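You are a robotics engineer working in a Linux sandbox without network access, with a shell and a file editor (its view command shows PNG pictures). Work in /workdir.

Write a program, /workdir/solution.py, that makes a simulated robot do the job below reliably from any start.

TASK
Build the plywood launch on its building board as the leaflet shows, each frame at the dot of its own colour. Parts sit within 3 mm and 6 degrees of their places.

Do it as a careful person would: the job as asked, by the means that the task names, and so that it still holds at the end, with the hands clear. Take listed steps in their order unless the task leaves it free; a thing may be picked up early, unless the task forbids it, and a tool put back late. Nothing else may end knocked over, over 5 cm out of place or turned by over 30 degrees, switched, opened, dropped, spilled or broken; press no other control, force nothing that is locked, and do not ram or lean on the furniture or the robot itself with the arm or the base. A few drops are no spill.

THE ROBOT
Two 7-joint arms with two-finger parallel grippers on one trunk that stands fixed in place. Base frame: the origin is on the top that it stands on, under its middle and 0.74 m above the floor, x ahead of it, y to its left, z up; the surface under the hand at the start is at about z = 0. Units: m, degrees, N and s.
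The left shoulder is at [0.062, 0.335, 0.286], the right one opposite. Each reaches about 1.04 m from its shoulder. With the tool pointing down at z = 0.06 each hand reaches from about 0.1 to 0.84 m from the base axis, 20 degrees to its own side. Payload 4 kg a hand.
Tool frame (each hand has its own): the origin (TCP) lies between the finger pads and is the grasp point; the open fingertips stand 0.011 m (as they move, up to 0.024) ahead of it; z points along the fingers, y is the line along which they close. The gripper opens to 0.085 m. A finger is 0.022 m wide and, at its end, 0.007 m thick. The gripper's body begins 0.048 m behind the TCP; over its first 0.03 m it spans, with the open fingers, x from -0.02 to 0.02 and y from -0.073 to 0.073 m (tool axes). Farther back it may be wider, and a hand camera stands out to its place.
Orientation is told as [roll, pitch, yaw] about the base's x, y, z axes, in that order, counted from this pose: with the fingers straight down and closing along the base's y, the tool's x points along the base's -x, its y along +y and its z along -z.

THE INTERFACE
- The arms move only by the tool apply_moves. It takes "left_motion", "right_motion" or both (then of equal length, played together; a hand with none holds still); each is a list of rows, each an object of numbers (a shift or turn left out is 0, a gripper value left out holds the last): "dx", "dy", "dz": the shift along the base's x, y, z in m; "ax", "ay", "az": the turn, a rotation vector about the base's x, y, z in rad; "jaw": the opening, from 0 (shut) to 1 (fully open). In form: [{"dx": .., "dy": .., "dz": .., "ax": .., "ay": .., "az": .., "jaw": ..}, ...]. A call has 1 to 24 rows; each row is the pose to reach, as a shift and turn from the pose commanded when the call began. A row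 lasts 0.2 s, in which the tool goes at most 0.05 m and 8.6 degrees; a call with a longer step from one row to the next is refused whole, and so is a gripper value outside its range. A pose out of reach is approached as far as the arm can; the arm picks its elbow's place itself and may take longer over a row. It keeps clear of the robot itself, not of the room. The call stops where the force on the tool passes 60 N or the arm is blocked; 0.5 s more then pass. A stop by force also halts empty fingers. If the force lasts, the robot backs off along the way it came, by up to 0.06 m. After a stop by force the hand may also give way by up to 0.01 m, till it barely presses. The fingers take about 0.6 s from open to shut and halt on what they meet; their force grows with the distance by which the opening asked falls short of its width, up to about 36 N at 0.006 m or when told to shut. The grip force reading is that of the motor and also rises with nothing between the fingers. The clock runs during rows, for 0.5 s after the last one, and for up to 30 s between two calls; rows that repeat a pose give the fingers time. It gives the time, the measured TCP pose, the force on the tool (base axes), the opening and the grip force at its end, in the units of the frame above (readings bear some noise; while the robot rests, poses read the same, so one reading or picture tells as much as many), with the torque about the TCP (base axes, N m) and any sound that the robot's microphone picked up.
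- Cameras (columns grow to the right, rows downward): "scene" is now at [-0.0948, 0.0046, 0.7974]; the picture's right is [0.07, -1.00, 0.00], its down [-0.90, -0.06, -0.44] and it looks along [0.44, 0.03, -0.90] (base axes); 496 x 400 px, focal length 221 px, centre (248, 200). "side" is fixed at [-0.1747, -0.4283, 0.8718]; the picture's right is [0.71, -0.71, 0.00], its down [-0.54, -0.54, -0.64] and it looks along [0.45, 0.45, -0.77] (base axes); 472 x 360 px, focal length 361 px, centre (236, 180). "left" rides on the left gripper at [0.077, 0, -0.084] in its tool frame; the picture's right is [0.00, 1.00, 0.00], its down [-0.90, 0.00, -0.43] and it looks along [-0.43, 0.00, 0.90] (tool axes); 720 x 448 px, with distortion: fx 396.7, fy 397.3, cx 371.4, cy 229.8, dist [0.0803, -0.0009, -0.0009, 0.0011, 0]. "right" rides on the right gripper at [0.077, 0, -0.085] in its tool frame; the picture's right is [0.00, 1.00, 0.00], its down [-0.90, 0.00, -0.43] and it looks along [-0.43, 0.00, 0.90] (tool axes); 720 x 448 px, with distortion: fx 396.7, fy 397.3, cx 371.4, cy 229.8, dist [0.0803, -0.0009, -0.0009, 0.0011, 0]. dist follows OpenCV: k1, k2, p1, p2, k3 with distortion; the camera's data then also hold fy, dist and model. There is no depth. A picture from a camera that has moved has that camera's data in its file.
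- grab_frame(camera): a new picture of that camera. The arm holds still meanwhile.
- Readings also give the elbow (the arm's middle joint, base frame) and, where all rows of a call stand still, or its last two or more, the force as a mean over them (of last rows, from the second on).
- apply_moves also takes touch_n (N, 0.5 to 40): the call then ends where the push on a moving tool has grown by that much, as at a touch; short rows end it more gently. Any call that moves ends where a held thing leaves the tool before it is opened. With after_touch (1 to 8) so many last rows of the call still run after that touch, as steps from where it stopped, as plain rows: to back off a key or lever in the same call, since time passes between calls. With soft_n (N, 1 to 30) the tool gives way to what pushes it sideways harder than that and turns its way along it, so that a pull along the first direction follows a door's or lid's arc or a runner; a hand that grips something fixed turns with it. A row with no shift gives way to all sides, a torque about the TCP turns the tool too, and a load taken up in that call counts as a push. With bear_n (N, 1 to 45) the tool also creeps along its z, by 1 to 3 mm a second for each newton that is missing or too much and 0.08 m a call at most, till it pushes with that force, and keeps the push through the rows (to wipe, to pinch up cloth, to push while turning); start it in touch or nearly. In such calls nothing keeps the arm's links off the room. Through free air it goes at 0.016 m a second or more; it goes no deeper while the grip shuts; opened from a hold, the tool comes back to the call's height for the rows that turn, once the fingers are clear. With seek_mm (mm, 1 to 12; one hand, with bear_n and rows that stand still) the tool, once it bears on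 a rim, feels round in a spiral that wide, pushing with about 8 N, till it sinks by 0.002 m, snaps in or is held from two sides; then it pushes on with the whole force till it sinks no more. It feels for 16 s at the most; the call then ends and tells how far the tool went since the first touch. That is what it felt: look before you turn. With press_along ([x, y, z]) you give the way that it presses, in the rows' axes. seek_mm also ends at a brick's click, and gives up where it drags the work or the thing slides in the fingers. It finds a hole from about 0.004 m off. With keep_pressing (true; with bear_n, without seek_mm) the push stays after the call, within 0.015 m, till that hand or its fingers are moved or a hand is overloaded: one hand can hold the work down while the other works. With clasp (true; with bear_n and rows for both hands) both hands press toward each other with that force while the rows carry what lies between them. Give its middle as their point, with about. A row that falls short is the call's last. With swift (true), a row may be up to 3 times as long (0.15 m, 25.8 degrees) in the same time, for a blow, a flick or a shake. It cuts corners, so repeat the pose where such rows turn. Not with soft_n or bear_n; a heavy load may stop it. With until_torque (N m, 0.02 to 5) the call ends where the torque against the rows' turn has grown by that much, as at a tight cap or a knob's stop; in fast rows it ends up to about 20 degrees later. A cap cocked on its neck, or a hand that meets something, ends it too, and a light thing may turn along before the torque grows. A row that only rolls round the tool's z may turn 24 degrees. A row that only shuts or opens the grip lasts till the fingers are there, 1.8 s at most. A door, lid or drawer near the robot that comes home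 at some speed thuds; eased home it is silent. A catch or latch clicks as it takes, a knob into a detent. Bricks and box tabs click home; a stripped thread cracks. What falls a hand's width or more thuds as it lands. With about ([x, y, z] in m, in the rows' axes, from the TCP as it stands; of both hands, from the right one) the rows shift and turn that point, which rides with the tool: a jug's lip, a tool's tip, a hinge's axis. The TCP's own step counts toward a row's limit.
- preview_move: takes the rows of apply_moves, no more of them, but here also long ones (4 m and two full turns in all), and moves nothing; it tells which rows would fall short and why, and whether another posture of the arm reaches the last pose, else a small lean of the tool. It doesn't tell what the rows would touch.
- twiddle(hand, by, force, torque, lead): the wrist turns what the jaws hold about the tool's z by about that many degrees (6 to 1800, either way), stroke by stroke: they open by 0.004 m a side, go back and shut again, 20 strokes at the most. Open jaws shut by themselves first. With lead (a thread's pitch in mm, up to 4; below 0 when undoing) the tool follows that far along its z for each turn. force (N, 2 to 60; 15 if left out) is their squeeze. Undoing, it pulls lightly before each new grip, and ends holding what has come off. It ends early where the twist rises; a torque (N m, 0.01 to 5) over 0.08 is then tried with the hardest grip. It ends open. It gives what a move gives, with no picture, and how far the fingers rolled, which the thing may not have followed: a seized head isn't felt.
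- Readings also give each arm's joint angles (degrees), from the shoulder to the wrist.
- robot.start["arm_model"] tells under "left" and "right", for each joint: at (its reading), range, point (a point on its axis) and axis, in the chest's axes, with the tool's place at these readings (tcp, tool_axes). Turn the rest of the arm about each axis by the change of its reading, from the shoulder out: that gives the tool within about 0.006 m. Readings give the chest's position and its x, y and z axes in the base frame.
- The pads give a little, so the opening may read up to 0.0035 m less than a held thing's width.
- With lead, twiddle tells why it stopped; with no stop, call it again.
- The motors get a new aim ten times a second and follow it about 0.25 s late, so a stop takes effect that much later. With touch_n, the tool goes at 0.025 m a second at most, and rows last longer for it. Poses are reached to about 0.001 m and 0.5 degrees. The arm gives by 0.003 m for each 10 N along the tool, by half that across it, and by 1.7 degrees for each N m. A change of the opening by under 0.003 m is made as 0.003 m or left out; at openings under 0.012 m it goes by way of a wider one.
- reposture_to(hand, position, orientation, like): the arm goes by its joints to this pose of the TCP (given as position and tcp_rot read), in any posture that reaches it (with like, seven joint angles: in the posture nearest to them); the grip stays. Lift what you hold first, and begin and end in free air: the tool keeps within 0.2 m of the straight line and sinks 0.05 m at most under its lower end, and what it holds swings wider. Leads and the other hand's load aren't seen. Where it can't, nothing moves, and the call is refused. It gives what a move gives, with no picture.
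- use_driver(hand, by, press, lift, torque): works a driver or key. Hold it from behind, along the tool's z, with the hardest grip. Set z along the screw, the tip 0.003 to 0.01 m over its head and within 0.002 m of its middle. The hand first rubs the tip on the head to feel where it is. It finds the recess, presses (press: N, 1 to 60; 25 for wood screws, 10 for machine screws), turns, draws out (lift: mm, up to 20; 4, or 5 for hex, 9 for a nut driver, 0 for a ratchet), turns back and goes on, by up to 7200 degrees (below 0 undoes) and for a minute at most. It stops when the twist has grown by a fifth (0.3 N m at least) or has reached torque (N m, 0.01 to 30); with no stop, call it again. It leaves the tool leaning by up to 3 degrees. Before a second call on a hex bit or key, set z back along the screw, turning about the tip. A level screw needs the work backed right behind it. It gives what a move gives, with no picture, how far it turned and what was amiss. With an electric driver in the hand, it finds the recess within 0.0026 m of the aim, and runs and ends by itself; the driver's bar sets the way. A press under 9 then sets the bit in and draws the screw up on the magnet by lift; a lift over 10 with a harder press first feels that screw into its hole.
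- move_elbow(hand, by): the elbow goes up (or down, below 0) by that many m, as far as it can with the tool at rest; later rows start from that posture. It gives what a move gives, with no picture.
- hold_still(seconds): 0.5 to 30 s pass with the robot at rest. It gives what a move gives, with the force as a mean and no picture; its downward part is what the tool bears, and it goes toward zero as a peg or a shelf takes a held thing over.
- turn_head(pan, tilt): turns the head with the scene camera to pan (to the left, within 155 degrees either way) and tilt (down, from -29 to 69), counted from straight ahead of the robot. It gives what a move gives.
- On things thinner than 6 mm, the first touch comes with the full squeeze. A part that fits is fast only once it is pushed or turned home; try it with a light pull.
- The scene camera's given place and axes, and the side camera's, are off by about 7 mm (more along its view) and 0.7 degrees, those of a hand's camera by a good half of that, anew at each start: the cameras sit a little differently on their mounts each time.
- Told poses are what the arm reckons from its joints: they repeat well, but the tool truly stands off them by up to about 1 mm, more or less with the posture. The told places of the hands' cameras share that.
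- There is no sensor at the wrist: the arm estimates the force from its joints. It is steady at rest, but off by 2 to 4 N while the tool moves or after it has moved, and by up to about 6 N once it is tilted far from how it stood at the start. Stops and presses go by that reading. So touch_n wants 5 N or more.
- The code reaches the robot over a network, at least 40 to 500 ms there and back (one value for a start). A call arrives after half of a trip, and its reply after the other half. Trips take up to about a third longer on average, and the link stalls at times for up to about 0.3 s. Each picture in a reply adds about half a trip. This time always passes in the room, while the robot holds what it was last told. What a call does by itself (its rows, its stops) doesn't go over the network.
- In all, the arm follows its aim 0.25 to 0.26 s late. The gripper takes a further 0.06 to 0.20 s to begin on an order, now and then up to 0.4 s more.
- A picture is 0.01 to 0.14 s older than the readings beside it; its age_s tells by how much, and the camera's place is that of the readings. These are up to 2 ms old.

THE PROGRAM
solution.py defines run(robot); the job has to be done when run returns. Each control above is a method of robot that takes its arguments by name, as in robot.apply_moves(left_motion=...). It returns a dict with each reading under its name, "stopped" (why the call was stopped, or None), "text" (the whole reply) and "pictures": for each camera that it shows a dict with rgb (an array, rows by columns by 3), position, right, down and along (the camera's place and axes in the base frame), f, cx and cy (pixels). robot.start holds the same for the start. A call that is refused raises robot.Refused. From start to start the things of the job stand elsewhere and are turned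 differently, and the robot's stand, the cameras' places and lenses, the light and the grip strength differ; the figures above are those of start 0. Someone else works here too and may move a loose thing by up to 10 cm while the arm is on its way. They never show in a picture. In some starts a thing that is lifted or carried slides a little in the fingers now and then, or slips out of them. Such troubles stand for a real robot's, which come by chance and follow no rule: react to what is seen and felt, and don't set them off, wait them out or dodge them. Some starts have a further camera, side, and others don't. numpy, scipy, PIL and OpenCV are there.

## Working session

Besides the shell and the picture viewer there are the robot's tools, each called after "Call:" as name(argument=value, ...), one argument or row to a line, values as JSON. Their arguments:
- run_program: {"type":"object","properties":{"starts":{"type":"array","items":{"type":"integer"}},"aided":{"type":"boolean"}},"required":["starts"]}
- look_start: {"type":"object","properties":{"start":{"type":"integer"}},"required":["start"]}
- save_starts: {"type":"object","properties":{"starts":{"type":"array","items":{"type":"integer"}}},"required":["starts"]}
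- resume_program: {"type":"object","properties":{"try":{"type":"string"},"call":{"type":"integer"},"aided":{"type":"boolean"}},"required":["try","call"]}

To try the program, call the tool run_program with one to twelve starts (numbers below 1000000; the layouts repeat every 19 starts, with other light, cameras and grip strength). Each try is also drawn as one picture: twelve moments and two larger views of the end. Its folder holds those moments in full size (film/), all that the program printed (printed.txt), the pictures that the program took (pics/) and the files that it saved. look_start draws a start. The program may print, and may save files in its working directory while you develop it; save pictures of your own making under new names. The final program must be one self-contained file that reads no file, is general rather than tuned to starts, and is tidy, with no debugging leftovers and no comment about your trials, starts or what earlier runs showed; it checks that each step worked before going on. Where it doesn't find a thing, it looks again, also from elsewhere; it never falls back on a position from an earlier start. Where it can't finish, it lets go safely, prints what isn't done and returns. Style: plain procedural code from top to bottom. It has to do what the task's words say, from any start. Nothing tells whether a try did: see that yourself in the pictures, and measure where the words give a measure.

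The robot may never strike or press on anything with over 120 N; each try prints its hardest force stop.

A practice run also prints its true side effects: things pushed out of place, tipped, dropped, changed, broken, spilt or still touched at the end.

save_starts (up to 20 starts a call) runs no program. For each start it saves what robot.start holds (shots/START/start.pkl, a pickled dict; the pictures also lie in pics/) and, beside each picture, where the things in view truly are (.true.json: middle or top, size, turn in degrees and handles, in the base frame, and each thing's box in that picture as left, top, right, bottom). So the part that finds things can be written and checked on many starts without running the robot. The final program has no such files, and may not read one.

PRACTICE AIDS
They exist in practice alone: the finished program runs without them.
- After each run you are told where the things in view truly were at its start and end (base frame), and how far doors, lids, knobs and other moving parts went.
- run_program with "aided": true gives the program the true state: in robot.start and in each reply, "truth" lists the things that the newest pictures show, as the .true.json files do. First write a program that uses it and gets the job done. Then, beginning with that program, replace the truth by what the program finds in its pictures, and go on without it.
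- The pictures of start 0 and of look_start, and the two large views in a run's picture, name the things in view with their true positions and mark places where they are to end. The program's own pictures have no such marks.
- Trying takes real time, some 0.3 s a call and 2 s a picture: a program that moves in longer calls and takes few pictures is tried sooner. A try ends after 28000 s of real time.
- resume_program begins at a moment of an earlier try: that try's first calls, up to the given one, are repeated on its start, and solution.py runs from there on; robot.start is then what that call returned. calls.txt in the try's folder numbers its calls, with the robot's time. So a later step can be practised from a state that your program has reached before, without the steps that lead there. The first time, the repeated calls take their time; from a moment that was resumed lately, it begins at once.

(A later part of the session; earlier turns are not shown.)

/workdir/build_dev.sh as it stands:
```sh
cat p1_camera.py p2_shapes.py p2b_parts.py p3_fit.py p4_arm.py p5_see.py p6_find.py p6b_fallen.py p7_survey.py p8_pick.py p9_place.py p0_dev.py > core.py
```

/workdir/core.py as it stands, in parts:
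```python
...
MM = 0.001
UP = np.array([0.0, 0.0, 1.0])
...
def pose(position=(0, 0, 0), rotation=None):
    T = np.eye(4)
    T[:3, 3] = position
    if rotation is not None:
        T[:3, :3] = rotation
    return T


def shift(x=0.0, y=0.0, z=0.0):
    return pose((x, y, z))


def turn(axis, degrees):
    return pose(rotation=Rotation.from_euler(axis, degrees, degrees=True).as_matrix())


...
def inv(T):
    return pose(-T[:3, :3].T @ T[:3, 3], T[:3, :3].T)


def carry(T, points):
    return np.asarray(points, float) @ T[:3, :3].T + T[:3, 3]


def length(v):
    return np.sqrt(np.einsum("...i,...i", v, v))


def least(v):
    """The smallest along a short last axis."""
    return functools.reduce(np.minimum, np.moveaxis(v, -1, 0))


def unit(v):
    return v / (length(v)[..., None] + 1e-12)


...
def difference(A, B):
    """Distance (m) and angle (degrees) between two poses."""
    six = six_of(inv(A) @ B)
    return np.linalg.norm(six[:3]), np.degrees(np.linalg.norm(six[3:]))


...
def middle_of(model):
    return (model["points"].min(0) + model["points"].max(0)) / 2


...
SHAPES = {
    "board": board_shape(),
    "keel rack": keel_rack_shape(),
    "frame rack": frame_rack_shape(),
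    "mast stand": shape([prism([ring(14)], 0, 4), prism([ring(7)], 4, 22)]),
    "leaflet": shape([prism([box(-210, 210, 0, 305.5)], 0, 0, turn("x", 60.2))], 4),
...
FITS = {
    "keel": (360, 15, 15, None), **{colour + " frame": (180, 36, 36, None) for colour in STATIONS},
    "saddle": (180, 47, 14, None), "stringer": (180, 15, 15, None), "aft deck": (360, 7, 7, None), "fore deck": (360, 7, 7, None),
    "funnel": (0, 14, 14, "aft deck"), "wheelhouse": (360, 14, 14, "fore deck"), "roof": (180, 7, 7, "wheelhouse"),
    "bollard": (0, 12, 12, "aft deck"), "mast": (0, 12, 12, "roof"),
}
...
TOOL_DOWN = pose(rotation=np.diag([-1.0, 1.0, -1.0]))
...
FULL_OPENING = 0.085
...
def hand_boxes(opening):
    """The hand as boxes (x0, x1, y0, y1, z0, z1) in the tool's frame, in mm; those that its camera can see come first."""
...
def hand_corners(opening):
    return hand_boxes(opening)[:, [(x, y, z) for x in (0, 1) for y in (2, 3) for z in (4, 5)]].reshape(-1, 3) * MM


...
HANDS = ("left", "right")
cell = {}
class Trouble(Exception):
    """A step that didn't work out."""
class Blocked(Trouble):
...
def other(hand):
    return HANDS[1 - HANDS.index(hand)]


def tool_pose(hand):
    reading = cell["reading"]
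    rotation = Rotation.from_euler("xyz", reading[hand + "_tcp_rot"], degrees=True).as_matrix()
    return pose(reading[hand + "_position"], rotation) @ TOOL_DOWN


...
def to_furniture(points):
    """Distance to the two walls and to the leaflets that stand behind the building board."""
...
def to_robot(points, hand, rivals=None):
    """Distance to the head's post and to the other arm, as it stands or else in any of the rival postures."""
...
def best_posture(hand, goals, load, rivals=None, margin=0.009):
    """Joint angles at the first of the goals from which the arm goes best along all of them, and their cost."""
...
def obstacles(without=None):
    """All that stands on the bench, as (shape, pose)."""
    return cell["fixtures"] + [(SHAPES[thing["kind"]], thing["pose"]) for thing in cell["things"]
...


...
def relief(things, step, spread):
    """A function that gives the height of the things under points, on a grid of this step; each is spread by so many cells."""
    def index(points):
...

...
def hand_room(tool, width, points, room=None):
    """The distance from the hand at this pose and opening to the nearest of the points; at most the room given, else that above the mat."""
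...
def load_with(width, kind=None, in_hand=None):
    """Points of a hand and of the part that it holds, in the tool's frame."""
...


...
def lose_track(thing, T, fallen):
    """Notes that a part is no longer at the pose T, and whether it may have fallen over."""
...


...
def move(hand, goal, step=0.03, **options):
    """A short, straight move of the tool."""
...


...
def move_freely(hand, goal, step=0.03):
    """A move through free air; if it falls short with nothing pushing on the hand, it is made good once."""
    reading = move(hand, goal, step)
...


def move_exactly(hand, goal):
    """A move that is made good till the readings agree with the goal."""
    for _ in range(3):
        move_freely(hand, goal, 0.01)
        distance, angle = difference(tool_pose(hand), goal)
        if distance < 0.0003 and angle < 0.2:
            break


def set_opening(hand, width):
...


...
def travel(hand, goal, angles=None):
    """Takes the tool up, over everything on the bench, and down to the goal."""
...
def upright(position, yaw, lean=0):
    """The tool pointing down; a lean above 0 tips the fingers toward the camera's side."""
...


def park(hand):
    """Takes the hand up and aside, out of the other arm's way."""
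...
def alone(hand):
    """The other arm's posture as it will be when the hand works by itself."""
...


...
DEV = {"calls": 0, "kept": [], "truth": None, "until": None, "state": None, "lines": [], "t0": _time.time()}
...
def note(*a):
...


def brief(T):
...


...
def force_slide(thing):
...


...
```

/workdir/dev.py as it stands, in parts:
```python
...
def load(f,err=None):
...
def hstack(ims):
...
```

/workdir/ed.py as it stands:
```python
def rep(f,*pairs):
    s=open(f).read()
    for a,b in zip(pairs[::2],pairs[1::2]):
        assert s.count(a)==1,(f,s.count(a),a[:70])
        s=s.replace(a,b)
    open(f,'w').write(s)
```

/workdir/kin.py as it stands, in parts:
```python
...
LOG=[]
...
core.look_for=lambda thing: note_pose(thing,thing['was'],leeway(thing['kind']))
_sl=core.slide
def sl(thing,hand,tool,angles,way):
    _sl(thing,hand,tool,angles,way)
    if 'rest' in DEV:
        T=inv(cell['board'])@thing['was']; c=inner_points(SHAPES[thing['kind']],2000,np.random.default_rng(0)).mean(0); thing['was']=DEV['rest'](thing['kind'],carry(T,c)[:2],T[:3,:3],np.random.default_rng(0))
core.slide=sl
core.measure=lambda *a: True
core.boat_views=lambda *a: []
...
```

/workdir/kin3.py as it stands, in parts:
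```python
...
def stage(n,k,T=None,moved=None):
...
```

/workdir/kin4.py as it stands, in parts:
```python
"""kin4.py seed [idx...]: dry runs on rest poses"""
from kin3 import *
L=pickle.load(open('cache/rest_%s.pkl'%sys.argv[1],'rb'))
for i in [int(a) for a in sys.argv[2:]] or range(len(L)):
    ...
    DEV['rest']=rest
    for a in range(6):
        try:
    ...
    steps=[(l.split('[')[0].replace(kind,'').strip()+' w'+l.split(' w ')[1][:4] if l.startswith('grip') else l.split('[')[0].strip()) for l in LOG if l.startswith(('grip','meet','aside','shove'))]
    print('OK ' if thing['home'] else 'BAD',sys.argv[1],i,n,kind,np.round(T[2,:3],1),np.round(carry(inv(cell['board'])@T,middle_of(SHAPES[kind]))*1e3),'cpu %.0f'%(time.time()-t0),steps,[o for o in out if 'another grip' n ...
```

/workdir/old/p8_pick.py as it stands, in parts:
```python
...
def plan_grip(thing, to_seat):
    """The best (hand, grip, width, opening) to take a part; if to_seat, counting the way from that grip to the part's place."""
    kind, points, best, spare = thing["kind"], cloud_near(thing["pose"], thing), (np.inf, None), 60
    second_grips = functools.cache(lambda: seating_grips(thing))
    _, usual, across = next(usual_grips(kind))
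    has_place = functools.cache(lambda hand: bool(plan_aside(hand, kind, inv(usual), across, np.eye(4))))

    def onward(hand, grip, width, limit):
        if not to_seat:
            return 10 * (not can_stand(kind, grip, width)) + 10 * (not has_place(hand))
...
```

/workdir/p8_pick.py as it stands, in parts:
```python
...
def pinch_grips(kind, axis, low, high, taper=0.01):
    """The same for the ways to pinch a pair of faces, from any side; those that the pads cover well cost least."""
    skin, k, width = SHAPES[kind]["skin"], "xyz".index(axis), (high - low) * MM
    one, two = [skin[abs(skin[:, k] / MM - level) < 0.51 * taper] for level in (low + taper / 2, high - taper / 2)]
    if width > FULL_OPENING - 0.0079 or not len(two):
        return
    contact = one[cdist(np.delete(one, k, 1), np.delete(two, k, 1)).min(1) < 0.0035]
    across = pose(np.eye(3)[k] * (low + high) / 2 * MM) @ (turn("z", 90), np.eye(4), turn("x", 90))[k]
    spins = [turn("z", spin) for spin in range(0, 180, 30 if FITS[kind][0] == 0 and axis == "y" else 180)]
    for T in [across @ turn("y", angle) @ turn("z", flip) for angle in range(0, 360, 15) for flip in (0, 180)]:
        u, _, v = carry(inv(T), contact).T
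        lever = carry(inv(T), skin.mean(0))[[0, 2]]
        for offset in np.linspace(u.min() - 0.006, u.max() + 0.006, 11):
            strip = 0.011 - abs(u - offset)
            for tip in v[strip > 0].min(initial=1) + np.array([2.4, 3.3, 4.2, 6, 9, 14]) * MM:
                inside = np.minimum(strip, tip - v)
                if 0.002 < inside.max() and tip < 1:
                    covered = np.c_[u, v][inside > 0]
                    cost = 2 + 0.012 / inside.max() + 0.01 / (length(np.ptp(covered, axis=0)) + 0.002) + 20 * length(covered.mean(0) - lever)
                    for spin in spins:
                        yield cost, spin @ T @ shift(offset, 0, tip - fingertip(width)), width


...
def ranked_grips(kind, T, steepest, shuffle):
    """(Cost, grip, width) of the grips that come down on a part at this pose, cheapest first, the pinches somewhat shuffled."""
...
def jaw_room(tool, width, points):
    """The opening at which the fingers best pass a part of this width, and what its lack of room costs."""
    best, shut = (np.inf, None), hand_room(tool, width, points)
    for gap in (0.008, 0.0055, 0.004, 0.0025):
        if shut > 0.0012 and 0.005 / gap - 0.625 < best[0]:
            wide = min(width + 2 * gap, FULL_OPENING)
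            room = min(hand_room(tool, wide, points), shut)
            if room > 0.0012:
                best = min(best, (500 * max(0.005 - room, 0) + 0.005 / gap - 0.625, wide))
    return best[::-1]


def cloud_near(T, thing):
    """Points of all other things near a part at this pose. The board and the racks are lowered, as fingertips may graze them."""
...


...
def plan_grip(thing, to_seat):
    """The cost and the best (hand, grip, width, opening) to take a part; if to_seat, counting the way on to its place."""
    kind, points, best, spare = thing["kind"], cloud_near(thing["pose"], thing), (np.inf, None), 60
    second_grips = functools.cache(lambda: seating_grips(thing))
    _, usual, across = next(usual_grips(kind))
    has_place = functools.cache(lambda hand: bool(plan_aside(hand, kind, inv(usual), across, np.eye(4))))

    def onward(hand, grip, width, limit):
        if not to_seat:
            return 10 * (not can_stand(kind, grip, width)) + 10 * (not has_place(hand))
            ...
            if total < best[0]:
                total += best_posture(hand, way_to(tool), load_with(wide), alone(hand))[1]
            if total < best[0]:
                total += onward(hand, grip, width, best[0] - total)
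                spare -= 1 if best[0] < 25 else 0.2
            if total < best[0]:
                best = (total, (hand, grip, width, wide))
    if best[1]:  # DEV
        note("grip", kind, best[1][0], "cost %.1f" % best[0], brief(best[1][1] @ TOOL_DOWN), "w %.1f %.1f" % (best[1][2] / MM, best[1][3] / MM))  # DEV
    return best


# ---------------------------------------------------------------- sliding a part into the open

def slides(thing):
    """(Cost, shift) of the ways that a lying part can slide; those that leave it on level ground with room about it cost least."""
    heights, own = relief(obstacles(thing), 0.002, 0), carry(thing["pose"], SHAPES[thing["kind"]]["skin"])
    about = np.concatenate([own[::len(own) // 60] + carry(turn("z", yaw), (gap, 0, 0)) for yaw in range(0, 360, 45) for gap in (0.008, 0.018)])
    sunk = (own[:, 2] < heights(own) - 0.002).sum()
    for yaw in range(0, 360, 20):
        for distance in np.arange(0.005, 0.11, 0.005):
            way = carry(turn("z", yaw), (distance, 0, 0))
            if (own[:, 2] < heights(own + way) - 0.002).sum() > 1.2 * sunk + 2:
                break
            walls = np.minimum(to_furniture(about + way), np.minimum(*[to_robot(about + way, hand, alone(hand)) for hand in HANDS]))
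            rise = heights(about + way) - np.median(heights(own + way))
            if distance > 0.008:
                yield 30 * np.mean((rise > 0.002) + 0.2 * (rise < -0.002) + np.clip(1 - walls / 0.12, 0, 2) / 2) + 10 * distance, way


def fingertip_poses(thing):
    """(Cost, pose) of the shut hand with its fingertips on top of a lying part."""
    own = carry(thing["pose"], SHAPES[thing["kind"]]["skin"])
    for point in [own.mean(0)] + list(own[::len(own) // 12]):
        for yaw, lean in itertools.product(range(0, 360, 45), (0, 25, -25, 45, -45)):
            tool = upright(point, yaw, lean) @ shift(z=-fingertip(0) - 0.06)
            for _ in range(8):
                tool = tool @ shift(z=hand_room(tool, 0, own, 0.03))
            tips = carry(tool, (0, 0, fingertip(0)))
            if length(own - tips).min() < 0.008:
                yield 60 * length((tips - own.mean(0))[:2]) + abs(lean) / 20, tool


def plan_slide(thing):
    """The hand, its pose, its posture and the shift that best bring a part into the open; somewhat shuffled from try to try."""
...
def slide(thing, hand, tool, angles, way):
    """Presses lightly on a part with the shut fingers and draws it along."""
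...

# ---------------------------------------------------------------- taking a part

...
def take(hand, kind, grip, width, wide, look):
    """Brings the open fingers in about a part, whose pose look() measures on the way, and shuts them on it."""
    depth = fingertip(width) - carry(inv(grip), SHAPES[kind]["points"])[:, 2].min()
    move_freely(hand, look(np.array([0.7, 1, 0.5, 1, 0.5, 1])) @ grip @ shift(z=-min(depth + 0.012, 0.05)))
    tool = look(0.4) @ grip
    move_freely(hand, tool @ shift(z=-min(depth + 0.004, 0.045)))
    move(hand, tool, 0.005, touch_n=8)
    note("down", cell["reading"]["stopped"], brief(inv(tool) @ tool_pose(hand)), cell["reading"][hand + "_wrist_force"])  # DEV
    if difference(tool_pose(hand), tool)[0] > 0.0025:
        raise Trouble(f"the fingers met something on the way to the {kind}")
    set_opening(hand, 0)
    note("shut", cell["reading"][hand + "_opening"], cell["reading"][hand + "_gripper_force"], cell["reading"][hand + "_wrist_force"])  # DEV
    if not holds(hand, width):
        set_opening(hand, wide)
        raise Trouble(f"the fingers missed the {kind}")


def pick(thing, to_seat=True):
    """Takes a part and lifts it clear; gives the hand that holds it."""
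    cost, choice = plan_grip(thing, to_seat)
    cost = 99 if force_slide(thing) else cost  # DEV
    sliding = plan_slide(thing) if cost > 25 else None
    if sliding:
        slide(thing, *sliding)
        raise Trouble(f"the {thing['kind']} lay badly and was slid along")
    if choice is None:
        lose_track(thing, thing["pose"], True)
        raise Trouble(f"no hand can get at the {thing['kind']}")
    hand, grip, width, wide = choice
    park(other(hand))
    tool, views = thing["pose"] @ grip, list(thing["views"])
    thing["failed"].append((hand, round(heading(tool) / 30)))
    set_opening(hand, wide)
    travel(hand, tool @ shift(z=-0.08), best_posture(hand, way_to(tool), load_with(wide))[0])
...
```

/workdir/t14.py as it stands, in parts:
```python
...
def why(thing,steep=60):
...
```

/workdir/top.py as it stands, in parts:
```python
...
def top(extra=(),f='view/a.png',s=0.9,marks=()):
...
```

```bash
cd /workdir && mkdir -p old/c5 && cp p*.py old/c5/ && python3 - <<'E'
from ed import rep
s=open('p8_pick.py').read()
a=s.index('def fingertip_poses'); b=s.index('# ---------------------------------------------------------------- taking a part')
s=s[:a]+'''def free_run(tool, points, ahead):
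    """How far the shut hand can go from this pose in a direction before it meets one of the points."""
    sides = hand_boxes(0).reshape(-1, 3, 2) * MM
    crossings = (carry(inv(tool), points)[:, None, :, None] - sides) / (ahead @ tool[:3, :3] + 1e-9)[:, None]
    enter, leave = crossings.min(3).max(2), crossings.max(3).min(2)
    return enter[(enter < leave) & (leave > 0)].min(initial=1)


def pushing_poses(own, points, bearing):
    """(Cost, pose) at which the shut fingers can come down among the points, right behind a part, to push it on this bearing."""
    ahead, across, _ = turn("z", bearing)[:3, :3].T
    for aside, yaw, lean in itertools.product((0, 0.25, -0.25, 0.45, -0.45), (0, 90, 180, 270), (0, 25, -25, 45, -45)):
        tips = upright((own.mean(0) + aside * np.ptp(own @ across) * across - 0.3 * ahead) * [1, 1, 0], bearing + yaw, lean)
        tips = shift(z=-carry(tips, hand_corners(0))[:, 2].min()) @ tips
        for height in np.arange(own[:, 2].min() - 0.0005, own[:, 2].max() - 0.003, 0.004)[:8]:
            run, higher = [free_run(shift(z=height + rise) @ tips, own[::len(own) // 400 + 1], ahead) for rise in (0, 0.0025)]
            tool = pose(height * UP + (run - 0.003) * ahead) @ tips
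            if higher < min(run + 0.012, 0.6) and hand_room(tool, 0, points) > 0.001 and free_run(tool @ shift(z=-0.06), own, tool[:3, 2]) > 0.06:
                yield 8 * abs(aside) + abs(lean) / 20 + 100 * (height - own[:, 2].min()), tool
                break


def plan_push(thing):
    """The hand, its pose, its posture and the shift that best bring a part into the open; somewhat shuffled from try to try."""
    points, own = cloud_near(thing["pose"], thing), carry(thing["pose"], SHAPES[thing["kind"]]["skin"])
    poses, best = functools.cache(lambda bearing: sorted(pushing_poses(own, points, bearing), key=lambda option: option[0])), (np.inf,)
    for cost, bearing, distance in sorted(slides(thing, np.random.default_rng(len(thing["failed"])))):
        way = carry(turn("z", bearing), (distance + 0.003, 0, 0))
        for more, tool in poses(bearing) if cost < best[0] else ():
            path = [tool @ shift(z=-0.06), tool, pose(way / 2) @ tool, pose(way) @ tool, pose(way) @ tool @ shift(z=-0.06)]
            if cost + more < best[0] and all(hand_room(T, 0, points) > 0.001 for T in path) and free_run(tool, points, unit(way)) > length(way):
                for hand in HANDS:
                    angles = best_posture(hand, path, load_with(0), alone(hand))[0]
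                    if angles is not None:
                        best = (cost + more, hand, tool, angles, way)
    return best[1:]


def push(thing, hand, tool, angles, way):
    """Pushes a part along with the shut fingers, gently."""
    note("shove", thing["kind"], hand, brief(inv(cell["board"]) @ tool @ TOOL_DOWN), np.round(cell["board"][:3, :3].T @ way * 1e3))  # DEV
    park(other(hand))
    set_opening(hand, 0)
    travel(hand, tool @ shift(z=-0.06), angles)
    thing["failed"].append("pushed")
    lose_track(thing, pose(way) @ thing["pose"], True)
    if not move(hand, tool, 0.004, touch_n=8)["stopped"] or difference(tool_pose(hand), tool)[0] < 0.002:
        note("  touched", cell["reading"]["stopped"], brief(inv(tool) @ tool_pose(hand)), cell["reading"][hand + "_wrist_force"])  # DEV
        move(hand, pose(way) @ tool, 0.004, touch_n=8)
        note("  slid", cell["reading"]["stopped"], brief(inv(pose(way) @ tool) @ tool_pose(hand)), cell["reading"][hand + "_wrist_force"])  # DEV
        move(hand, pose(-0.002 * unit(way)) @ tool_pose(hand))
    move_freely(hand, tool_pose(hand) @ shift(z=-0.06), 0.01)


'''+s[b:]
open('p8_pick.py','w').write(s)
rep('p8_pick.py','sliding a part into the open','pushing a part into the open',
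'''def slides(thing):
    """(Cost, shift) of the ways that a lying part can slide; those that leave it on level ground with room about it cost least."""''',
'''def slides(thing, random):
    """(Cost, bearing, distance) of the ways that a lying part can slide; those that leave it on level ground with room about it cost least."""''',
'''    for yaw in range(0, 360, 20):
        for distance in np.arange(0.005, 0.11, 0.005):
            way = carry(turn("z", yaw), (distance, 0, 0))
''','''    for bearing, luck in zip(range(0, 360, 15), random.uniform(0, 3, 24)):
        for distance in np.arange(0.005, 0.11, 0.005):
            way = carry(turn("z", bearing), (distance, 0, 0))
''',
'''                yield 30 * np.mean((rise > 0.002) + 0.2 * (rise < -0.002) + np.clip(1 - walls / 0.12, 0, 2) / 2) + 10 * distance, way
''','''                cramped = np.mean((rise > 0.002) + 0.2 * (rise < -0.002) + np.clip(1 - walls / 0.12, 0, 2) / 2)
                yield 30 * cramped + 10 * distance + luck, bearing, distance
''',
'''    sliding = plan_slide(thing) if cost > 25 else None
    if sliding:
        slide(thing, *sliding)
        raise Trouble(f"the {thing['kind']} lay badly and was slid along")
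''','''    hopeless = cost > 25 or (thing["fallen"] and "pushed" not in (["pushed"] + thing["failed"])[-2:])
    pushing = hopeless and plan_push(thing)
    if pushing:
        push(thing, *pushing)
        raise Trouble(f"the {thing['kind']} lay badly and was pushed along")
''',
'np.array([2.4, 3.3, 4.2, 6, 9, 14])','np.array([3.3, 4, 4.7, 6, 9, 14])',
'if 0.002 < inside.max() and tip < 1:','if 0.0028 < inside.max() and tip < 1:',
'cost = 2 + 0.012 / inside.max() + ','cost = 2.2 + 0.008 / (inside.max() - 0.0016) + ',
'''    move(hand, tool, 0.005, touch_n=8)
    note("down"''','''    for _ in range(3):
        if move(hand, tool, 0.005, touch_n=8)["stopped"] or difference(tool_pose(hand), tool)[0] < 0.0005:
            break
    note("down"''')
rep('kin.py','''_sl=core.slide''','''_sl=core.push''','core.slide=sl','core.push=sl')
rep('kin4.py',"'slid along'","'pushed along'")
E
sh build_dev.sh; export OMP_NUM_THREADS=1; (timeout 550 python3 kin4.py 1 > /tmp/k1.txt 2>&1 &) ; timeout 550 python3 kin4.py 2 > /tmp/k2.txt 2>&1; grep -hE 'BAD|shove|Error' /tmp/k1.txt /tmp/k2.txt | cut -c1-330; wc -l /tmp/k?.txt
```

```text
BAD 1 16 9 bollard [1.  0.  0.1] [ 63. -30.  84.] cpu 204 ['grip  left cost 35.0 w16.0', 'shove bollard right', 'grip  left cost 36.3 w16.0', 'shove bollard right', 'grip  left cost 39.5 w13.8', 'shove bollard right', 'grip  left cost 37.3 w16.0', 'shove bollard right'] []
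OK  1 17 3 bollard [-0.5 -0.8  0.1] [212.  78.   6.] cpu 109 ['shove bollard right', 'grip  right cost 38.1 w13.8', 'shove bollard right', 'grip  right cost 21.5 w11.7', 'meet 7.2'] []
BAD 1 18 18 mast [-1.  -0.3  0. ] [67. 89.  4.] cpu 49 ['shove mast right', 'shove mast right', 'shove mast right', 'shove mast right', 'shove mast right', 'shove mast right'] []
OK  1 21 4 orange frame [-1.  -0.   0.2] [-55.  -6.  11.] cpu 11 ['shove orange frame right', 'grip  right cost 16.4 w62.0', 'meet 1.7'] []
OK  1 23 4 green frame [-0.9  0.   0.4] [-47. -18.  18.] cpu 20 ['shove green frame right', 'grip  right cost 16.4 w62.0', 'meet 1.7'] []
BAD 2 2 6 orange frame [1. 0. 0.] [-19. 107.   2.] cpu 36 ['shove orange frame right', 'shove orange frame left', 'shove orange frame right', 'shove orange frame left', 'shove orange frame right', 'shove orange frame left'] []
BAD 2 8 11 saddle [ 1. -0. -0.] [128. -26.  32.] cpu 55 ['shove saddle right'] ['no hand can get at the saddle']
BAD 2 12 12 fore deck [-0.2  0.7  0.7] [270. -71.  33.] cpu 65 ['grip  left cost 8.8 w37.2', 'grip  left cost 11.8 w37.2', 'grip  left cost 12.3 w43.2', 'shove fore deck left', 'grip  right cost 9.3 w37.2', 'grip  right cost 9.5 w37.2', 'grip  left cost 12.3 w43.2', 'shove fore deck left'] ['the left arm has no clear way', 'the 
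OK  2 16 15 bollard [1.  0.3 0.1] [322. 145.   6.] cpu 79 ['grip  right cost 35.1 w16.0', 'shove bollard right', 'grip  right cost 17.0 w11.7', 'meet 8.1'] []
OK  2 17 14 bollard [ 0.9 -0.3  0.1] [ 1. 21. 84.] cpu 112 ['grip  left cost 36.2 w16.0', 'shove bollard right', 'grip  left cost 22.3 w11.7', 'meet 5.5'] []
OK  2 18 16 mast [-0.7  0.7  0. ] [155.   3.  82.] cpu 49 ['shove mast right', 'grip  left cost 12.4 w5.8 ', 'meet 0.2'] []
OK  2 23 11 green frame [ 1.  -0.   0.3] [-75. -13.  12.] cpu 23 ['shove green frame right', 'grip  left cost 14.5 w62.0', 'meet 0.5'] []
  28 /tmp/k1.txt
  29 /tmp/k2.txt
  57 total
```

```bash
cd /workdir && cat top.py; cat t14.py; cut -c1-260 /tmp/k1.txt /tmp/k2.txt | grep -v shove
```

```text
from dev import *
def top(extra=(),f='view/a.png',s=0.9,marks=()):
    im=np.full((int(900*s),int(1100*s),3),40,np.uint8); B=inv(cell['board'])
    def px(P): q=carry(B,P); return np.c_[(q[:,0]*1e3+470)*s,(520-q[:,1]*1e3)*s]
    for m,T in obstacles():
        for p in px(carry(T,m['points'])).astype(int): cv2.circle(im,tuple(p),0,(200,200,200))
    for L in cell['leaflets']:
        for p in px(carry(L,SHAPES['leaflet']['points'])).astype(int): cv2.circle(im,tuple(p),0,(200,100,0))
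    for h in HANDS: cv2.circle(im,tuple(px(shoulder(h)[None])[0].astype(int)),int(48*s),(0,200,200))
    for p in px(np.array([[x,y,0] for x in(-.07,.07) for y in (-.045,.045)])).astype(int): cv2.circle(im,tuple(p),2,(0,200,200))
    for P,c in extra:
        for p in px(P).astype(int): cv2.circle(im,tuple(p),1,c)
    cv2.imwrite(f,im); return im
from dev import *
import sys,collections,core,time
core.note=lambda *a: print(*a)
def why(thing,steep=60):
    pts=cloud_near(thing['pose'],thing); C=collections.Counter(); t=time.time()
    for cost,grip,width in ranked_grips(thing['kind'],thing['pose'],steep,2):
        tool=thing['pose']@grip; wide,tight=jaw_room(tool,width,pts); k=(round(width*1e3),)
        if wide is None: C[k+('room',)]+=1; continue
        ok=[best_posture(h,way_to(tool),load_with(wide),alone(h))[1]<9e9 for h in HANDS] if C[k+('ok',)]+C[k+('arm',)]<25 else None
        C[k+('untested' if ok is None else 'ok' if any(ok) else 'arm',)]+=1
    print(thing['kind'],brief(inv(cell['board'])@thing['pose']),sorted(C.items()),'%.0fs'%(time.time()-t))
if __name__=='__main__':
  for a in sys.argv[1:]:
    r,c,k=a.split(':'); st(r,c); why(cell['things'][int(k)])
OK  1 0 8 keel [ 0.1 -1.   0.1] [137. -27.  25.] cpu 6 ['grip  left cost 12.7 w36.0', 'meet 1.6'] []
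/workdir/core.py:1833: UserWarning: Gimbal lock detected. Setting third angle to zero since it is not possible to uniquely determine all angles.
  cost, choice = plan_grip(thing, to_seat)
OK  1 1 16 red frame [-1. -0.  0.] [ 29. -51.  14.] cpu 10 ['grip  right cost 14.3 w70.0', 'meet 0.8'] []
OK  1 2 17 orange frame [ 1.  -0.2  0.1] [25. 73. 13.] cpu 8 ['grip  left cost 18.3 w62.0', 'meet 4.7'] []
OK  1 3 13 yellow frame [-1. -0.  0.] [112.  62.  14.] cpu 9 ['grip  right cost 15.1 w62.0', 'meet 1.6'] []
OK  1 4 1 green frame [ 1. -0. -0.] [152.  50.  14.] cpu 9 ['grip  left cost 15.6 w62.0', 'meet 1.8'] []
OK  1 5 8 blue frame [1.  0.  0.2] [-184.   83.   12.] cpu 5 ['grip  left cost 9.9 w77.0'] []
OK  1 6 8 purple frame [ 1.  -0.1  0.2] [-171.  -42.   10.] cpu 7 ['grip  left cost 11.8 w46.0'] []
OK  1 7 13 saddle [-1.  0.  0.] [75. 24. 32.] cpu 16 ['grip  left cost 17.8 w23.6', 'meet 1.3'] []
OK  1 8 0 saddle [0. 0. 1.] [-162.  218.   11.] cpu 2 ['grip  left cost 0.4 w23.8'] []
OK  1 9 11 stringer [ 0.3  0.9 -0.1] [107. -71.  38.] cpu 11 ['grip  right cost 11.5 w10.0', 'meet 0.7'] []
OK  1 10 13 stringer [0.3 0.9 0. ] [101.  60.  44.] cpu 9 ['grip  right cost 11.4 w10.0', 'meet 0.7'] []
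OK  1 11 13 aft deck [-0.  -0.2  1. ] [53. 21. 94.] cpu 2 ['grip  left cost 0.6 w31.8'] []
OK  1 12 17 fore deck [ 0. -0.  1.] [345. 102.   8.] cpu 1 ['grip  right cost 0.3 w37.2'] []
OK  1 13 6 funnel [-0. -0.  1.] [ 62. -86.  21.] cpu 2 ['grip  right cost 0.7 w24.0'] []
OK  1 14 3 wheelhouse [0.1 0.3 1. ] [223. -81.  30.] cpu 2 ['grip  left cost 1.5 w44.0'] []
OK  1 15 2 roof [-0.  0.  1.] [ 261. -111.   12.] cpu 2 ['grip  left cost 0.8 w15.6'] []
OK  1 19 13 keel [-0.  -0.6  0.8] [141. 170.  30.] cpu 1 ['grip  left cost 3.2 w4.0 '] []
OK  1 20 1 red frame [-1.   0.2 -0.2] [-189.  -28.   14.] cpu 9 ['grip  right cost 15.6 w70.0', 'meet 0.8'] []
OK  1 22 15 yellow frame [-1. -0.  0.] [-28. 116.   2.] cpu 8 ['grip  left cost 17.5 w62.0', 'meet 1.8'] []
OK  1 24 15 blue frame [1. 0. 0.] [201. -61.  14.] cpu 10 ['grip  left cost 15.7 w77.0', 'meet 0.2'] []
OK  1 25 12 purple frame [-1.   0.2  0.1] [-64. -72.   8.] cpu 11 ['grip  right cost 17.6 w69.0', 'meet 4.7'] []
OK  2 0 15 keel [0.  1.  0.3] [132.  69.  22.] cpu 5 ['grip  left cost 12.2 w36.0', 'meet 0.3'] []
OK  2 1 5 red frame [ 0.5 -0.   0.9] [-119.   37.   35.] cpu 1 ['grip  left cost 2.0 w4.0 '] []
OK  2 3 9 yellow frame [-1.  0.  0.] [-150.  133.   16.] cpu 9 ['grip  left cost 14.4 w62.0', 'meet 1.7'] []
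OK  2 4 13 green frame [ 1.   0.1 -0. ] [ 26. -15.  80.] cpu 8 ['grip  right cost 14.1 w62.0', 'meet 1.7'] []
/workdir/core.py:1833: UserWarning: Gimbal lock detected. Setting third angle to zero since it is not possible to uniquely determine all angles.
  cost, choice = plan_grip(thing, to_seat)
OK  2 5 16 blue frame [1. 0. 0.] [185. -63.  14.] cpu 9 ['grip  left cost 14.7 w77.0', 'meet 0.2'] []
OK  2 6 5 purple frame [0.5 0.  0.9] [ 76. -30.  43.] cpu 2 ['grip  right cost 6.1 w4.0 '] []
OK  2 7 4 saddle [0. 0. 1.] [19. 46. 23.] cpu 3 ['grip  left cost 8.2 w23.8'] []
OK  2 9 8 stringer [-0. -0.  1.] [64.  1. 77.] cpu 2 ['grip  left cost 2.0 w4.0 '] []
OK  2 10 10 stringer [-0.1 -0.5  0.9] [144.  16.  76.] cpu 3 ['grip  left cost 3.4 w4.0 '] []
OK  2 11 11 aft deck [-0.2 -0.   1. ] [366. 131.  26.] cpu 3 ['grip  left cost 1.0 w31.8'] []
OK  2 13 2 funnel [-1.   0.1 -0. ] [-162.   46.   16.] cpu 15 ['grip  left cost 12.6 w24.0', 'meet 0.3'] []
OK  2 14 10 wheelhouse [-0.   0.9  0.4] [166.  35. 107.] cpu 1 ['grip  right cost 3.0 w50.0'] []
OK  2 15 7 roof [-0. -0.  1.] [ 271. -100.   12.] cpu 2 ['grip  right cost 1.0 w15.6'] []
OK  2 19 6 keel [-0.1  0.8  0.6] [156. 143.  32.] cpu 7 ['grip  right cost 14.9 w36.0', 'meet 0.2'] []
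OK  2 20 4 red frame [-0.6 -0.   0.8] [-119.  -12.   34.] cpu 3 ['grip  right cost 7.5 w70.0'] []
OK  2 21 0 orange frame [ 1.  0. -0.] [-35.  48.  14.] cpu 8 ['grip  left cost 16.5 w62.0', 'meet 1.8'] []
OK  2 22 0 yellow frame [ 1. -0.  0.] [113.  45.  14.] cpu 10 ['grip  left cost 16.8 w62.0', 'meet 1.8'] []
OK  2 24 17 blue frame [-1.   0.2  0.1] [-109.   98.   14.] cpu 8 ['grip  right cost 13.3 w77.0', 'meet 0.2'] []
OK  2 25 12 purple frame [-0.6  0.   0.8] [ 76. -29.  42.] cpu 4 ['grip  right cost 9.0 w46.0'] []
OK  2 26 18 saddle [-1. -0.  0.] [ 77. -38.  32.] cpu 19 ['grip  right cost 13.3 w23.6', 'meet 1.8'] []
```

```bash
cd /workdir && python3 - <<'E'
from ed import rep
s=open('p8_pick.py').read()
a=s.index('def slides'); b=s.index('def free_run')
s=s[:a]+'''def pushes(thing, own, points):
    """(Cost, bearing, offset from the middle, distance) of the pushes that a lying part can follow.

    Those cost least that leave it where the fingers have room to grip it, on level ground, far from the walls and the robot."""
    heights, centre, spread = relief(obstacles(thing), 0.002, 0), pose(own.mean(0)), own[:, :2].var(0).sum()
    about = np.concatenate([own[::len(own) // 60] + carry(turn("z", yaw), (gap, 0, 0)) for yaw in range(0, 360, 45) for gap in (0.008, 0.018)])
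    sunk = (own[:, 2] < heights(own) - 0.002).sum()
    grips = list(itertools.islice(ranked_grips(thing["kind"], thing["pose"], 50, 4), 150))[::3]
    for bearing, part in itertools.product(range(0, 360, 20), (0, 0.2, -0.2, 0.4, -0.4)):
        ahead, across, _ = turn("z", bearing)[:3, :3].T
        aside = part * np.ptp(own @ across)
        for k, distance in enumerate(np.arange(0.004, 0.11, 0.004)):
            rate = distance / (spread + aside ** 2)
            moved = centre @ pose(rate * spread * ahead) @ turn("z", -np.degrees(rate * aside)) @ inv(centre)
            if abs(rate * aside) > 0.8 or (own[:, 2] < heights(carry(moved, own)) - 0.002).sum() > 1.2 * sunk + 2:
                break
            if k in (1, 3, 6, 10, 15, 20, 26):
                near = carry(moved, about)
                walls = np.minimum(to_furniture(near), np.minimum(*[to_robot(near, hand, alone(hand)) for hand in HANDS]))
                rise = heights(near) - np.median(heights(carry(moved, own)))
                cramped = np.mean((rise > 0.002) + 0.2 * (rise < -0.002) + np.clip(1 - walls / 0.12, 0, 2))
                free = sum(hand_room(moved @ thing["pose"] @ grip, min(width + 0.008, FULL_OPENING), points, 0.002) > 0.0015 for _, grip, width in grips)
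                yield 20 * cramped + 12 / (1 + free / 2) + 10 * distance + 4 * abs(part), bearing, aside, distance


'''+s[b:]
a=s.index('def pushing_poses'); b=s.index('def push(')
s=s[:a]+'''def pushing_poses(own, points, bearing, aside):
    """(Cost, pose) at which the shut fingers can come down among the points, right behind a part, to push it on this bearing."""
    ahead, across, _ = turn("z", bearing)[:3, :3].T
    for lean, yaw in itertools.product((0, 25, -25, 45, -45), (0, 90, 180, 270)):
        tips = upright((own.mean(0) + aside * across - 0.3 * ahead) * [1, 1, 0], bearing + yaw, lean)
        corners = carry(tips, hand_corners(0))
        lowest = corners[corners[:, 2] < corners[:, 2].min() + 0.0005].mean(0)
        tips = pose(tips[:3, 3] * [1, 1, 0] - lowest + 0.005 * np.sign(aside) * across) @ tips
        for height in np.arange(own[:, 2].min() - 0.0005, own[:, 2].max() - 0.003, 0.004)[:8]:
            run, higher = [free_run(shift(z=height + rise) @ tips, own[::len(own) // 400 + 1], ahead) for rise in (0, 0.0025)]
            tool = pose(height * UP + (run - 0.003) * ahead) @ tips
            if higher < min(run + 0.012, 0.6) and hand_room(tool, 0, points) > 0.001 and free_run(tool @ shift(z=-0.06), own, tool[:3, 2]) > 0.06:
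                yield abs(lean) / 20 + 100 * (height - own[:, 2].min()), tool
                break


def plan_push(thing):
    """The hand, its pose, its posture and the shift that best bring a part into the open; somewhat shuffled from try to try."""
    points, own = cloud_near(thing["pose"], thing), carry(thing["pose"], SHAPES[thing["kind"]]["skin"])
    poses, random = functools.cache(lambda *line: list(pushing_poses(own, points, *line))), np.random.default_rng(len(thing["failed"]))
    best = (np.inf,)
    for cost, bearing, aside, distance in sorted((cost + random.uniform(0, 2), *rest) for cost, *rest in pushes(thing, own, points)):
        way = carry(turn("z", bearing), (distance + 0.003, 0, 0))
        for more, tool in poses(bearing, aside) if cost < best[0] else ():
            path = [tool @ shift(z=-0.06), tool, pose(way / 2) @ tool, pose(way) @ tool, pose(way) @ tool @ shift(z=-0.06)]
            if cost + more < best[0] and all(hand_room(T, 0, points) > 0.001 for T in path) and free_run(tool, points, unit(way)) > length(way):
                for hand in HANDS:
                    angles = best_posture(hand, path, load_with(0), alone(hand))[0]
                    if angles is not None:
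                        best = (cost + more, hand, tool, angles, way)
                        DEV["push"] = (bearing, aside, distance)  # DEV
    return best[1:]


'''+s[b:]
open('p8_pick.py','w').write(s)
rep('p8_pick.py','''    cost, choice = plan_grip(thing, to_seat)
    cost = 99 if force_slide(thing) else cost  # DEV
    hopeless = cost > 25 or (thing["fallen"] and "pushed" not in (["pushed"] + thing["failed"])[-2:])
''','''    choice = plan_grip(thing, to_seat)
    hopeless = choice is None or (thing["fallen"] and "pushed" not in (["pushed"] + thing["failed"])[-2:])
    hopeless = hopeless or force_slide(thing)  # DEV
''','''    """The cost and the best (hand, grip, width, opening) to take''','''    """The best (hand, grip, width, opening) to take''',
'''best[1][3] / MM))  # DEV
    return best
''','''best[1][3] / MM))  # DEV
    return best[1]
''',
'''    for gap in (0.008, 0.0055, 0.004, 0.0025):
        if shut > 0.0012 and 0.005 / gap - 0.625 < best[0]:
            wide = min(width + 2 * gap, FULL_OPENING)
            room = min(hand_room(tool, wide, points), shut)
            if room > 0.0012:
                best = min(best, (500 * max(0.005 - room, 0) + 0.005 / gap - 0.625, wide))
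''','''    for gap, cost in ((0.008, 0), (0.0055, 0.3), (0.004, 0.6), (0.0025, 1.4), (0.0016, 8)):
        if shut > 0.0003 and cost < best[0]:
            wide = min(width + 2 * gap, FULL_OPENING)
            room = min(hand_room(tool, wide, points), shut)
            if room > 0.0003:
                best = min(best, (cost + 500 * max(0.005 - room, 0) + 8 * (room < 0.0012), wide))
''','''range(0, 180, 30 if FITS[kind][0] == 0 and axis == "y" else 180)''','''range(0, 180, 20 if FITS[kind][0] == 0 and axis == "y" else 180)''')
rep('kin.py','''    if 'rest' in DEV:
''','''    if 'rest' in DEV:
        bearing,aside,distance=DEV['push']; T0=pose(-way)@thing['was']; own=carry(T0,SHAPES[thing['kind']]['skin']); spread=own[:,:2].var(0).sum(); c=pose(own.mean(0)); rate=distance/(spread+aside**2)*np.random.uniform(.8,1.2)
        thing['was']=c@pose(rate*spread*unit(way))@turn('z',-np.degrees(rate*aside)+np.random.normal(0,5))@inv(c)@T0
''')
rep('kin4.py',"for a in range(6):","for a in range(8):","from kin3 import *","from kin3 import *\nimport warnings; warnings.simplefilter('ignore')","    print('OK '","    open('/tmp/kin4_%s_%d.txt'%(sys.argv[1],i),'w').write('\\n'.join(LOG+out))\n    print('OK '")
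E
sh build_dev.sh; export OMP_NUM_THREADS=1; (timeout 550 python3 kin4.py 1 16 17 18 21 23 35 > /tmp/k1.txt 2>&1 &) ; timeout 550 python3 kin4.py 2 2 8 12 16 17 18 23 > /tmp/k2.txt 2>&1; sleep 20; cat /tmp/k1.txt /tmp/k2.txt | cut -c1-330
```

```text
OK  1 16 9 bollard [1.  0.  0.1] [ 63. -30.  84.] cpu 112 ['grip  left cost 35.0 w16.0', 'aside bollard', 'grip  left cost 19.3 w11.7', 'meet 10.6'] []
OK  1 17 3 bollard [-0.5 -0.8  0.1] [212.  78.   6.] cpu 55 ['grip  right cost 48.7 w13.8', 'aside bollard', 'grip  right cost 19.8 w11.7', 'meet 7.1'] []
OK  1 18 18 mast [-1.  -0.3  0. ] [67. 89.  4.] cpu 132 ['shove mast right', 'shove mast right', 'shove mast right', 'shove mast right', 'grip  left cost 23.5 w8.6 ', 'meet 9.3'] []
OK  1 21 4 orange frame [-1.  -0.   0.2] [-55.  -6.  11.] cpu 14 ['shove orange frame right', 'grip  right cost 16.4 w62.0', 'meet 1.7'] []
OK  1 23 4 green frame [-0.9  0.   0.4] [-47. -18.  18.] cpu 18 ['shove green frame right', 'grip  right cost 16.4 w62.0', 'meet 1.7'] []
OK  2 2 6 orange frame [1. 0. 0.] [-19. 107.   2.] cpu 7 ['grip  right cost 36.4 w62.0', 'meet 3.8'] []
OK  2 8 11 saddle [ 1. -0. -0.] [128. -26.  32.] cpu 25 ['grip  left cost 26.2 w22.0', 'meet 1.1'] []
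OK  2 12 12 fore deck [-0.2  0.7  0.7] [270. -71.  33.] cpu 51 ['grip  left cost 8.8 w37.2', 'grip  left cost 11.8 w37.2', 'grip  left cost 12.3 w43.2', 'shove fore deck left', 'grip  left cost 12.4 w43.2', 'meet 1.2'] ['the left arm has no clear way', 'the left arm has no clear way']
OK  2 16 15 bollard [1.  0.3 0.1] [322. 145.   6.] cpu 46 ['grip  right cost 20.1 w11.7', 'meet 7.9'] []
OK  2 17 14 bollard [ 0.9 -0.3  0.1] [ 1. 21. 84.] cpu 114 ['grip  left cost 36.2 w16.0', 'aside bollard', 'grip  left cost 18.1 w11.7', 'meet 3.9'] []
OK  2 18 16 mast [-0.7  0.7  0. ] [155.   3.  82.] cpu 39 ['grip  left cost 28.3 w5.8 ', 'meet 0.2'] []
OK  2 23 11 green frame [ 1.  -0.   0.3] [-75. -13.  12.] cpu 52 ['shove green frame right', 'shove green frame right', 'shove green frame right', 'shove green frame right', 'shove green frame right', 'shove green frame right', 'shove green frame right', 'grip  left cost 15.1 w62.0', 'meet 1.8'] []
```

```bash
cd /workdir && cut -c1-200 /tmp/kin4_2_23.txt | grep -E 'shove|grip'; cut -c1-200 /tmp/kin4_1_18.txt | grep -E 'shove|grip'; cut -c1-200 /tmp/kin4_2_12.txt; cat > v1.py <<'E'
from kin3 import *
from top import top
import t14
ims=[]
for a in sys.argv[1:]:
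    s,i=a.split(':'); n,k,T,moved=pickle.load(open('cache/rest_%s.pkl'%s,'rb'))[int(i)]; thing,_=stage(n,k,T,moved)
    im=top([(carry(T,SHAPES[thing['kind']]['points']),(0,0,255))],s=1.6); c=carry(inv(cell['board'])@T,middle_of(SHAPES[thing['kind']]))*1e3
    x,y=int((c[0]+470)*1.6),int((520-c[1])*1.6); ims.append(cv2.copyMakeBorder(im,400,400,400,400,0)[y+100:y+700,x+100:x+700]); t14.why(thing)
cv2.imwrite('view/a.png',np.hstack(ims))
E
OMP_NUM_THREADS=1 python3 v1.py 2:23 2:12 2>&1 | grep -v -i gimbal
```

```text
shove green frame right [-67.7 -14.5 39.3 | 0.0 0.0 170.0] [-19.   3.   0.]
shove green frame right [-58.0 -64.0 23.3 | 0.0 0.0 110.0] [-6. 18.  0.]
shove green frame right [-81.0 -59.0 23.3 | 0.0 0.0 90.0] [ 0. 11.  0.]
shove green frame right [-80.1 -54.3 23.3 | 0.0 0.0 180.0] [ 0. 11.  0.]
shove green frame right [-56.6 5.4 35.3 | 0.0 0.0 150.0] [-10.   6.   0.]
shove green frame right [-60.4 -35.8 27.3 | 0.0 0.0 -160.0] [-4. 10.  0.]
shove green frame right [-61.2 -25.9 27.3 | 0.0 0.0 -160.0] [-6. 18.  0.]
grip green frame left cost 15.1 [14.4 23.2 31.0 | -90.0 0.0 -90.0] w 62.0 78.0
shove mast right [115.4 97.7 27.3 | 0.0 0.0 -80.0] [-46.  -8.   0.]
shove mast right [-39.0 78.4 23.3 | 0.0 0.0 100.0] [19.  3.  0.]
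shove mast right [84.3 80.0 23.3 | 0.0 0.0 -100.0] [-19.   3.   0.]
shove mast right [60.3 88.2 27.3 | 0.0 0.0 -100.0] [-46.   8.   0.]
grip mast left cost 23.5 [-18.9 -6.9 81.5 | 160.0 90.0 0.0] w 8.6 24.6
grip fore deck left cost 8.8 [-41.6 -0.0 30.3 | 0.0 15.0 180.0] w 37.2 53.2
grip fore deck left cost 11.8 [-41.6 -0.0 30.3 | 0.0 15.0 180.0] w 37.2 53.2
grip fore deck left cost 12.3 [-18.5 25.8 20.6 | -0.0 -75.0 -90.0] w 43.2 59.2
shove fore deck left [361.9 -48.4 25.7 | 0.0 -25.0 -80.0] [-11.  -2.   0.]
  touched None [0.0 0.0 0.0 | -0.0 0.0 -0.0] [0.0, 0.0, 0.0]
  slid None [0.0 0.0 0.0 | -0.0 0.0 -0.0] [0.0, 0.0, 0.0]
grip fore deck left cost 12.4 [-18.5 25.8 20.6 | -0.0 -75.0 -90.0] w 43.2 59.2
down None [0.0 0.0 0.0 | -0.0 0.0 -0.0] [0.0, 0.0, 0.0]
shut 0.0432 0.1 [0.0, 0.0, 0.0]
meet 1.2 [-18.5 0.0 29.2 | 0.0 0.0 0.0] 0.037200000000000004 [175.8 217.4 117.7 | 29.9 -2.1 102.0] [  46.   31.    8.  123. -114.   31.  -35.] [  25.   15.   36.  110.  -39.   73. -139.]
down None [0.0 0.0 0.0 | -0.0 0.0 0.0] [0.0, 0.0, 0.0]
shut 0.037200000000000004 0.1 [0.0, 0.0, 0.0]
watch [194.0 127.4 256.8 | 0.0 -20.0 -90.0] 5.7
 miss [ 0.  0. 10.  0.  0.  0.]
 in None [0.0 0.0 0.0 | 0.0 0.0 0.0] [0.0, 0.0, 0.0]
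 gap 0.0
 done fore deck [0.0 0.0 0.0 | 0.0 0.0 0.0] 1 
the left arm has no clear way
the left arm has no clear way
the fore deck lay badly and was pushed along
green frame [-41.8 -13.8 1.9 | -0.0 -73.0 -1.5] [] 1s
fore deck [269.1 -65.4 26.8 | 44.1 12.9 -1.0] [((4, 'arm'), 19), ((4, 'ok'), 6), ((4, 'room'), 391), ((4, 'untested'), 53), ((16, 'arm'), 12), ((16, 'room'), 352), ((37, 'arm'), 23), ((37, 'ok'), 2), ((37, 'room'), 345), ((37, 'untested'), 136), ((43, 'arm'), 23), ((43, 'ok'), 2), ((43, 'room'), 184), ((43, 'untested'), 357)] 7s
```

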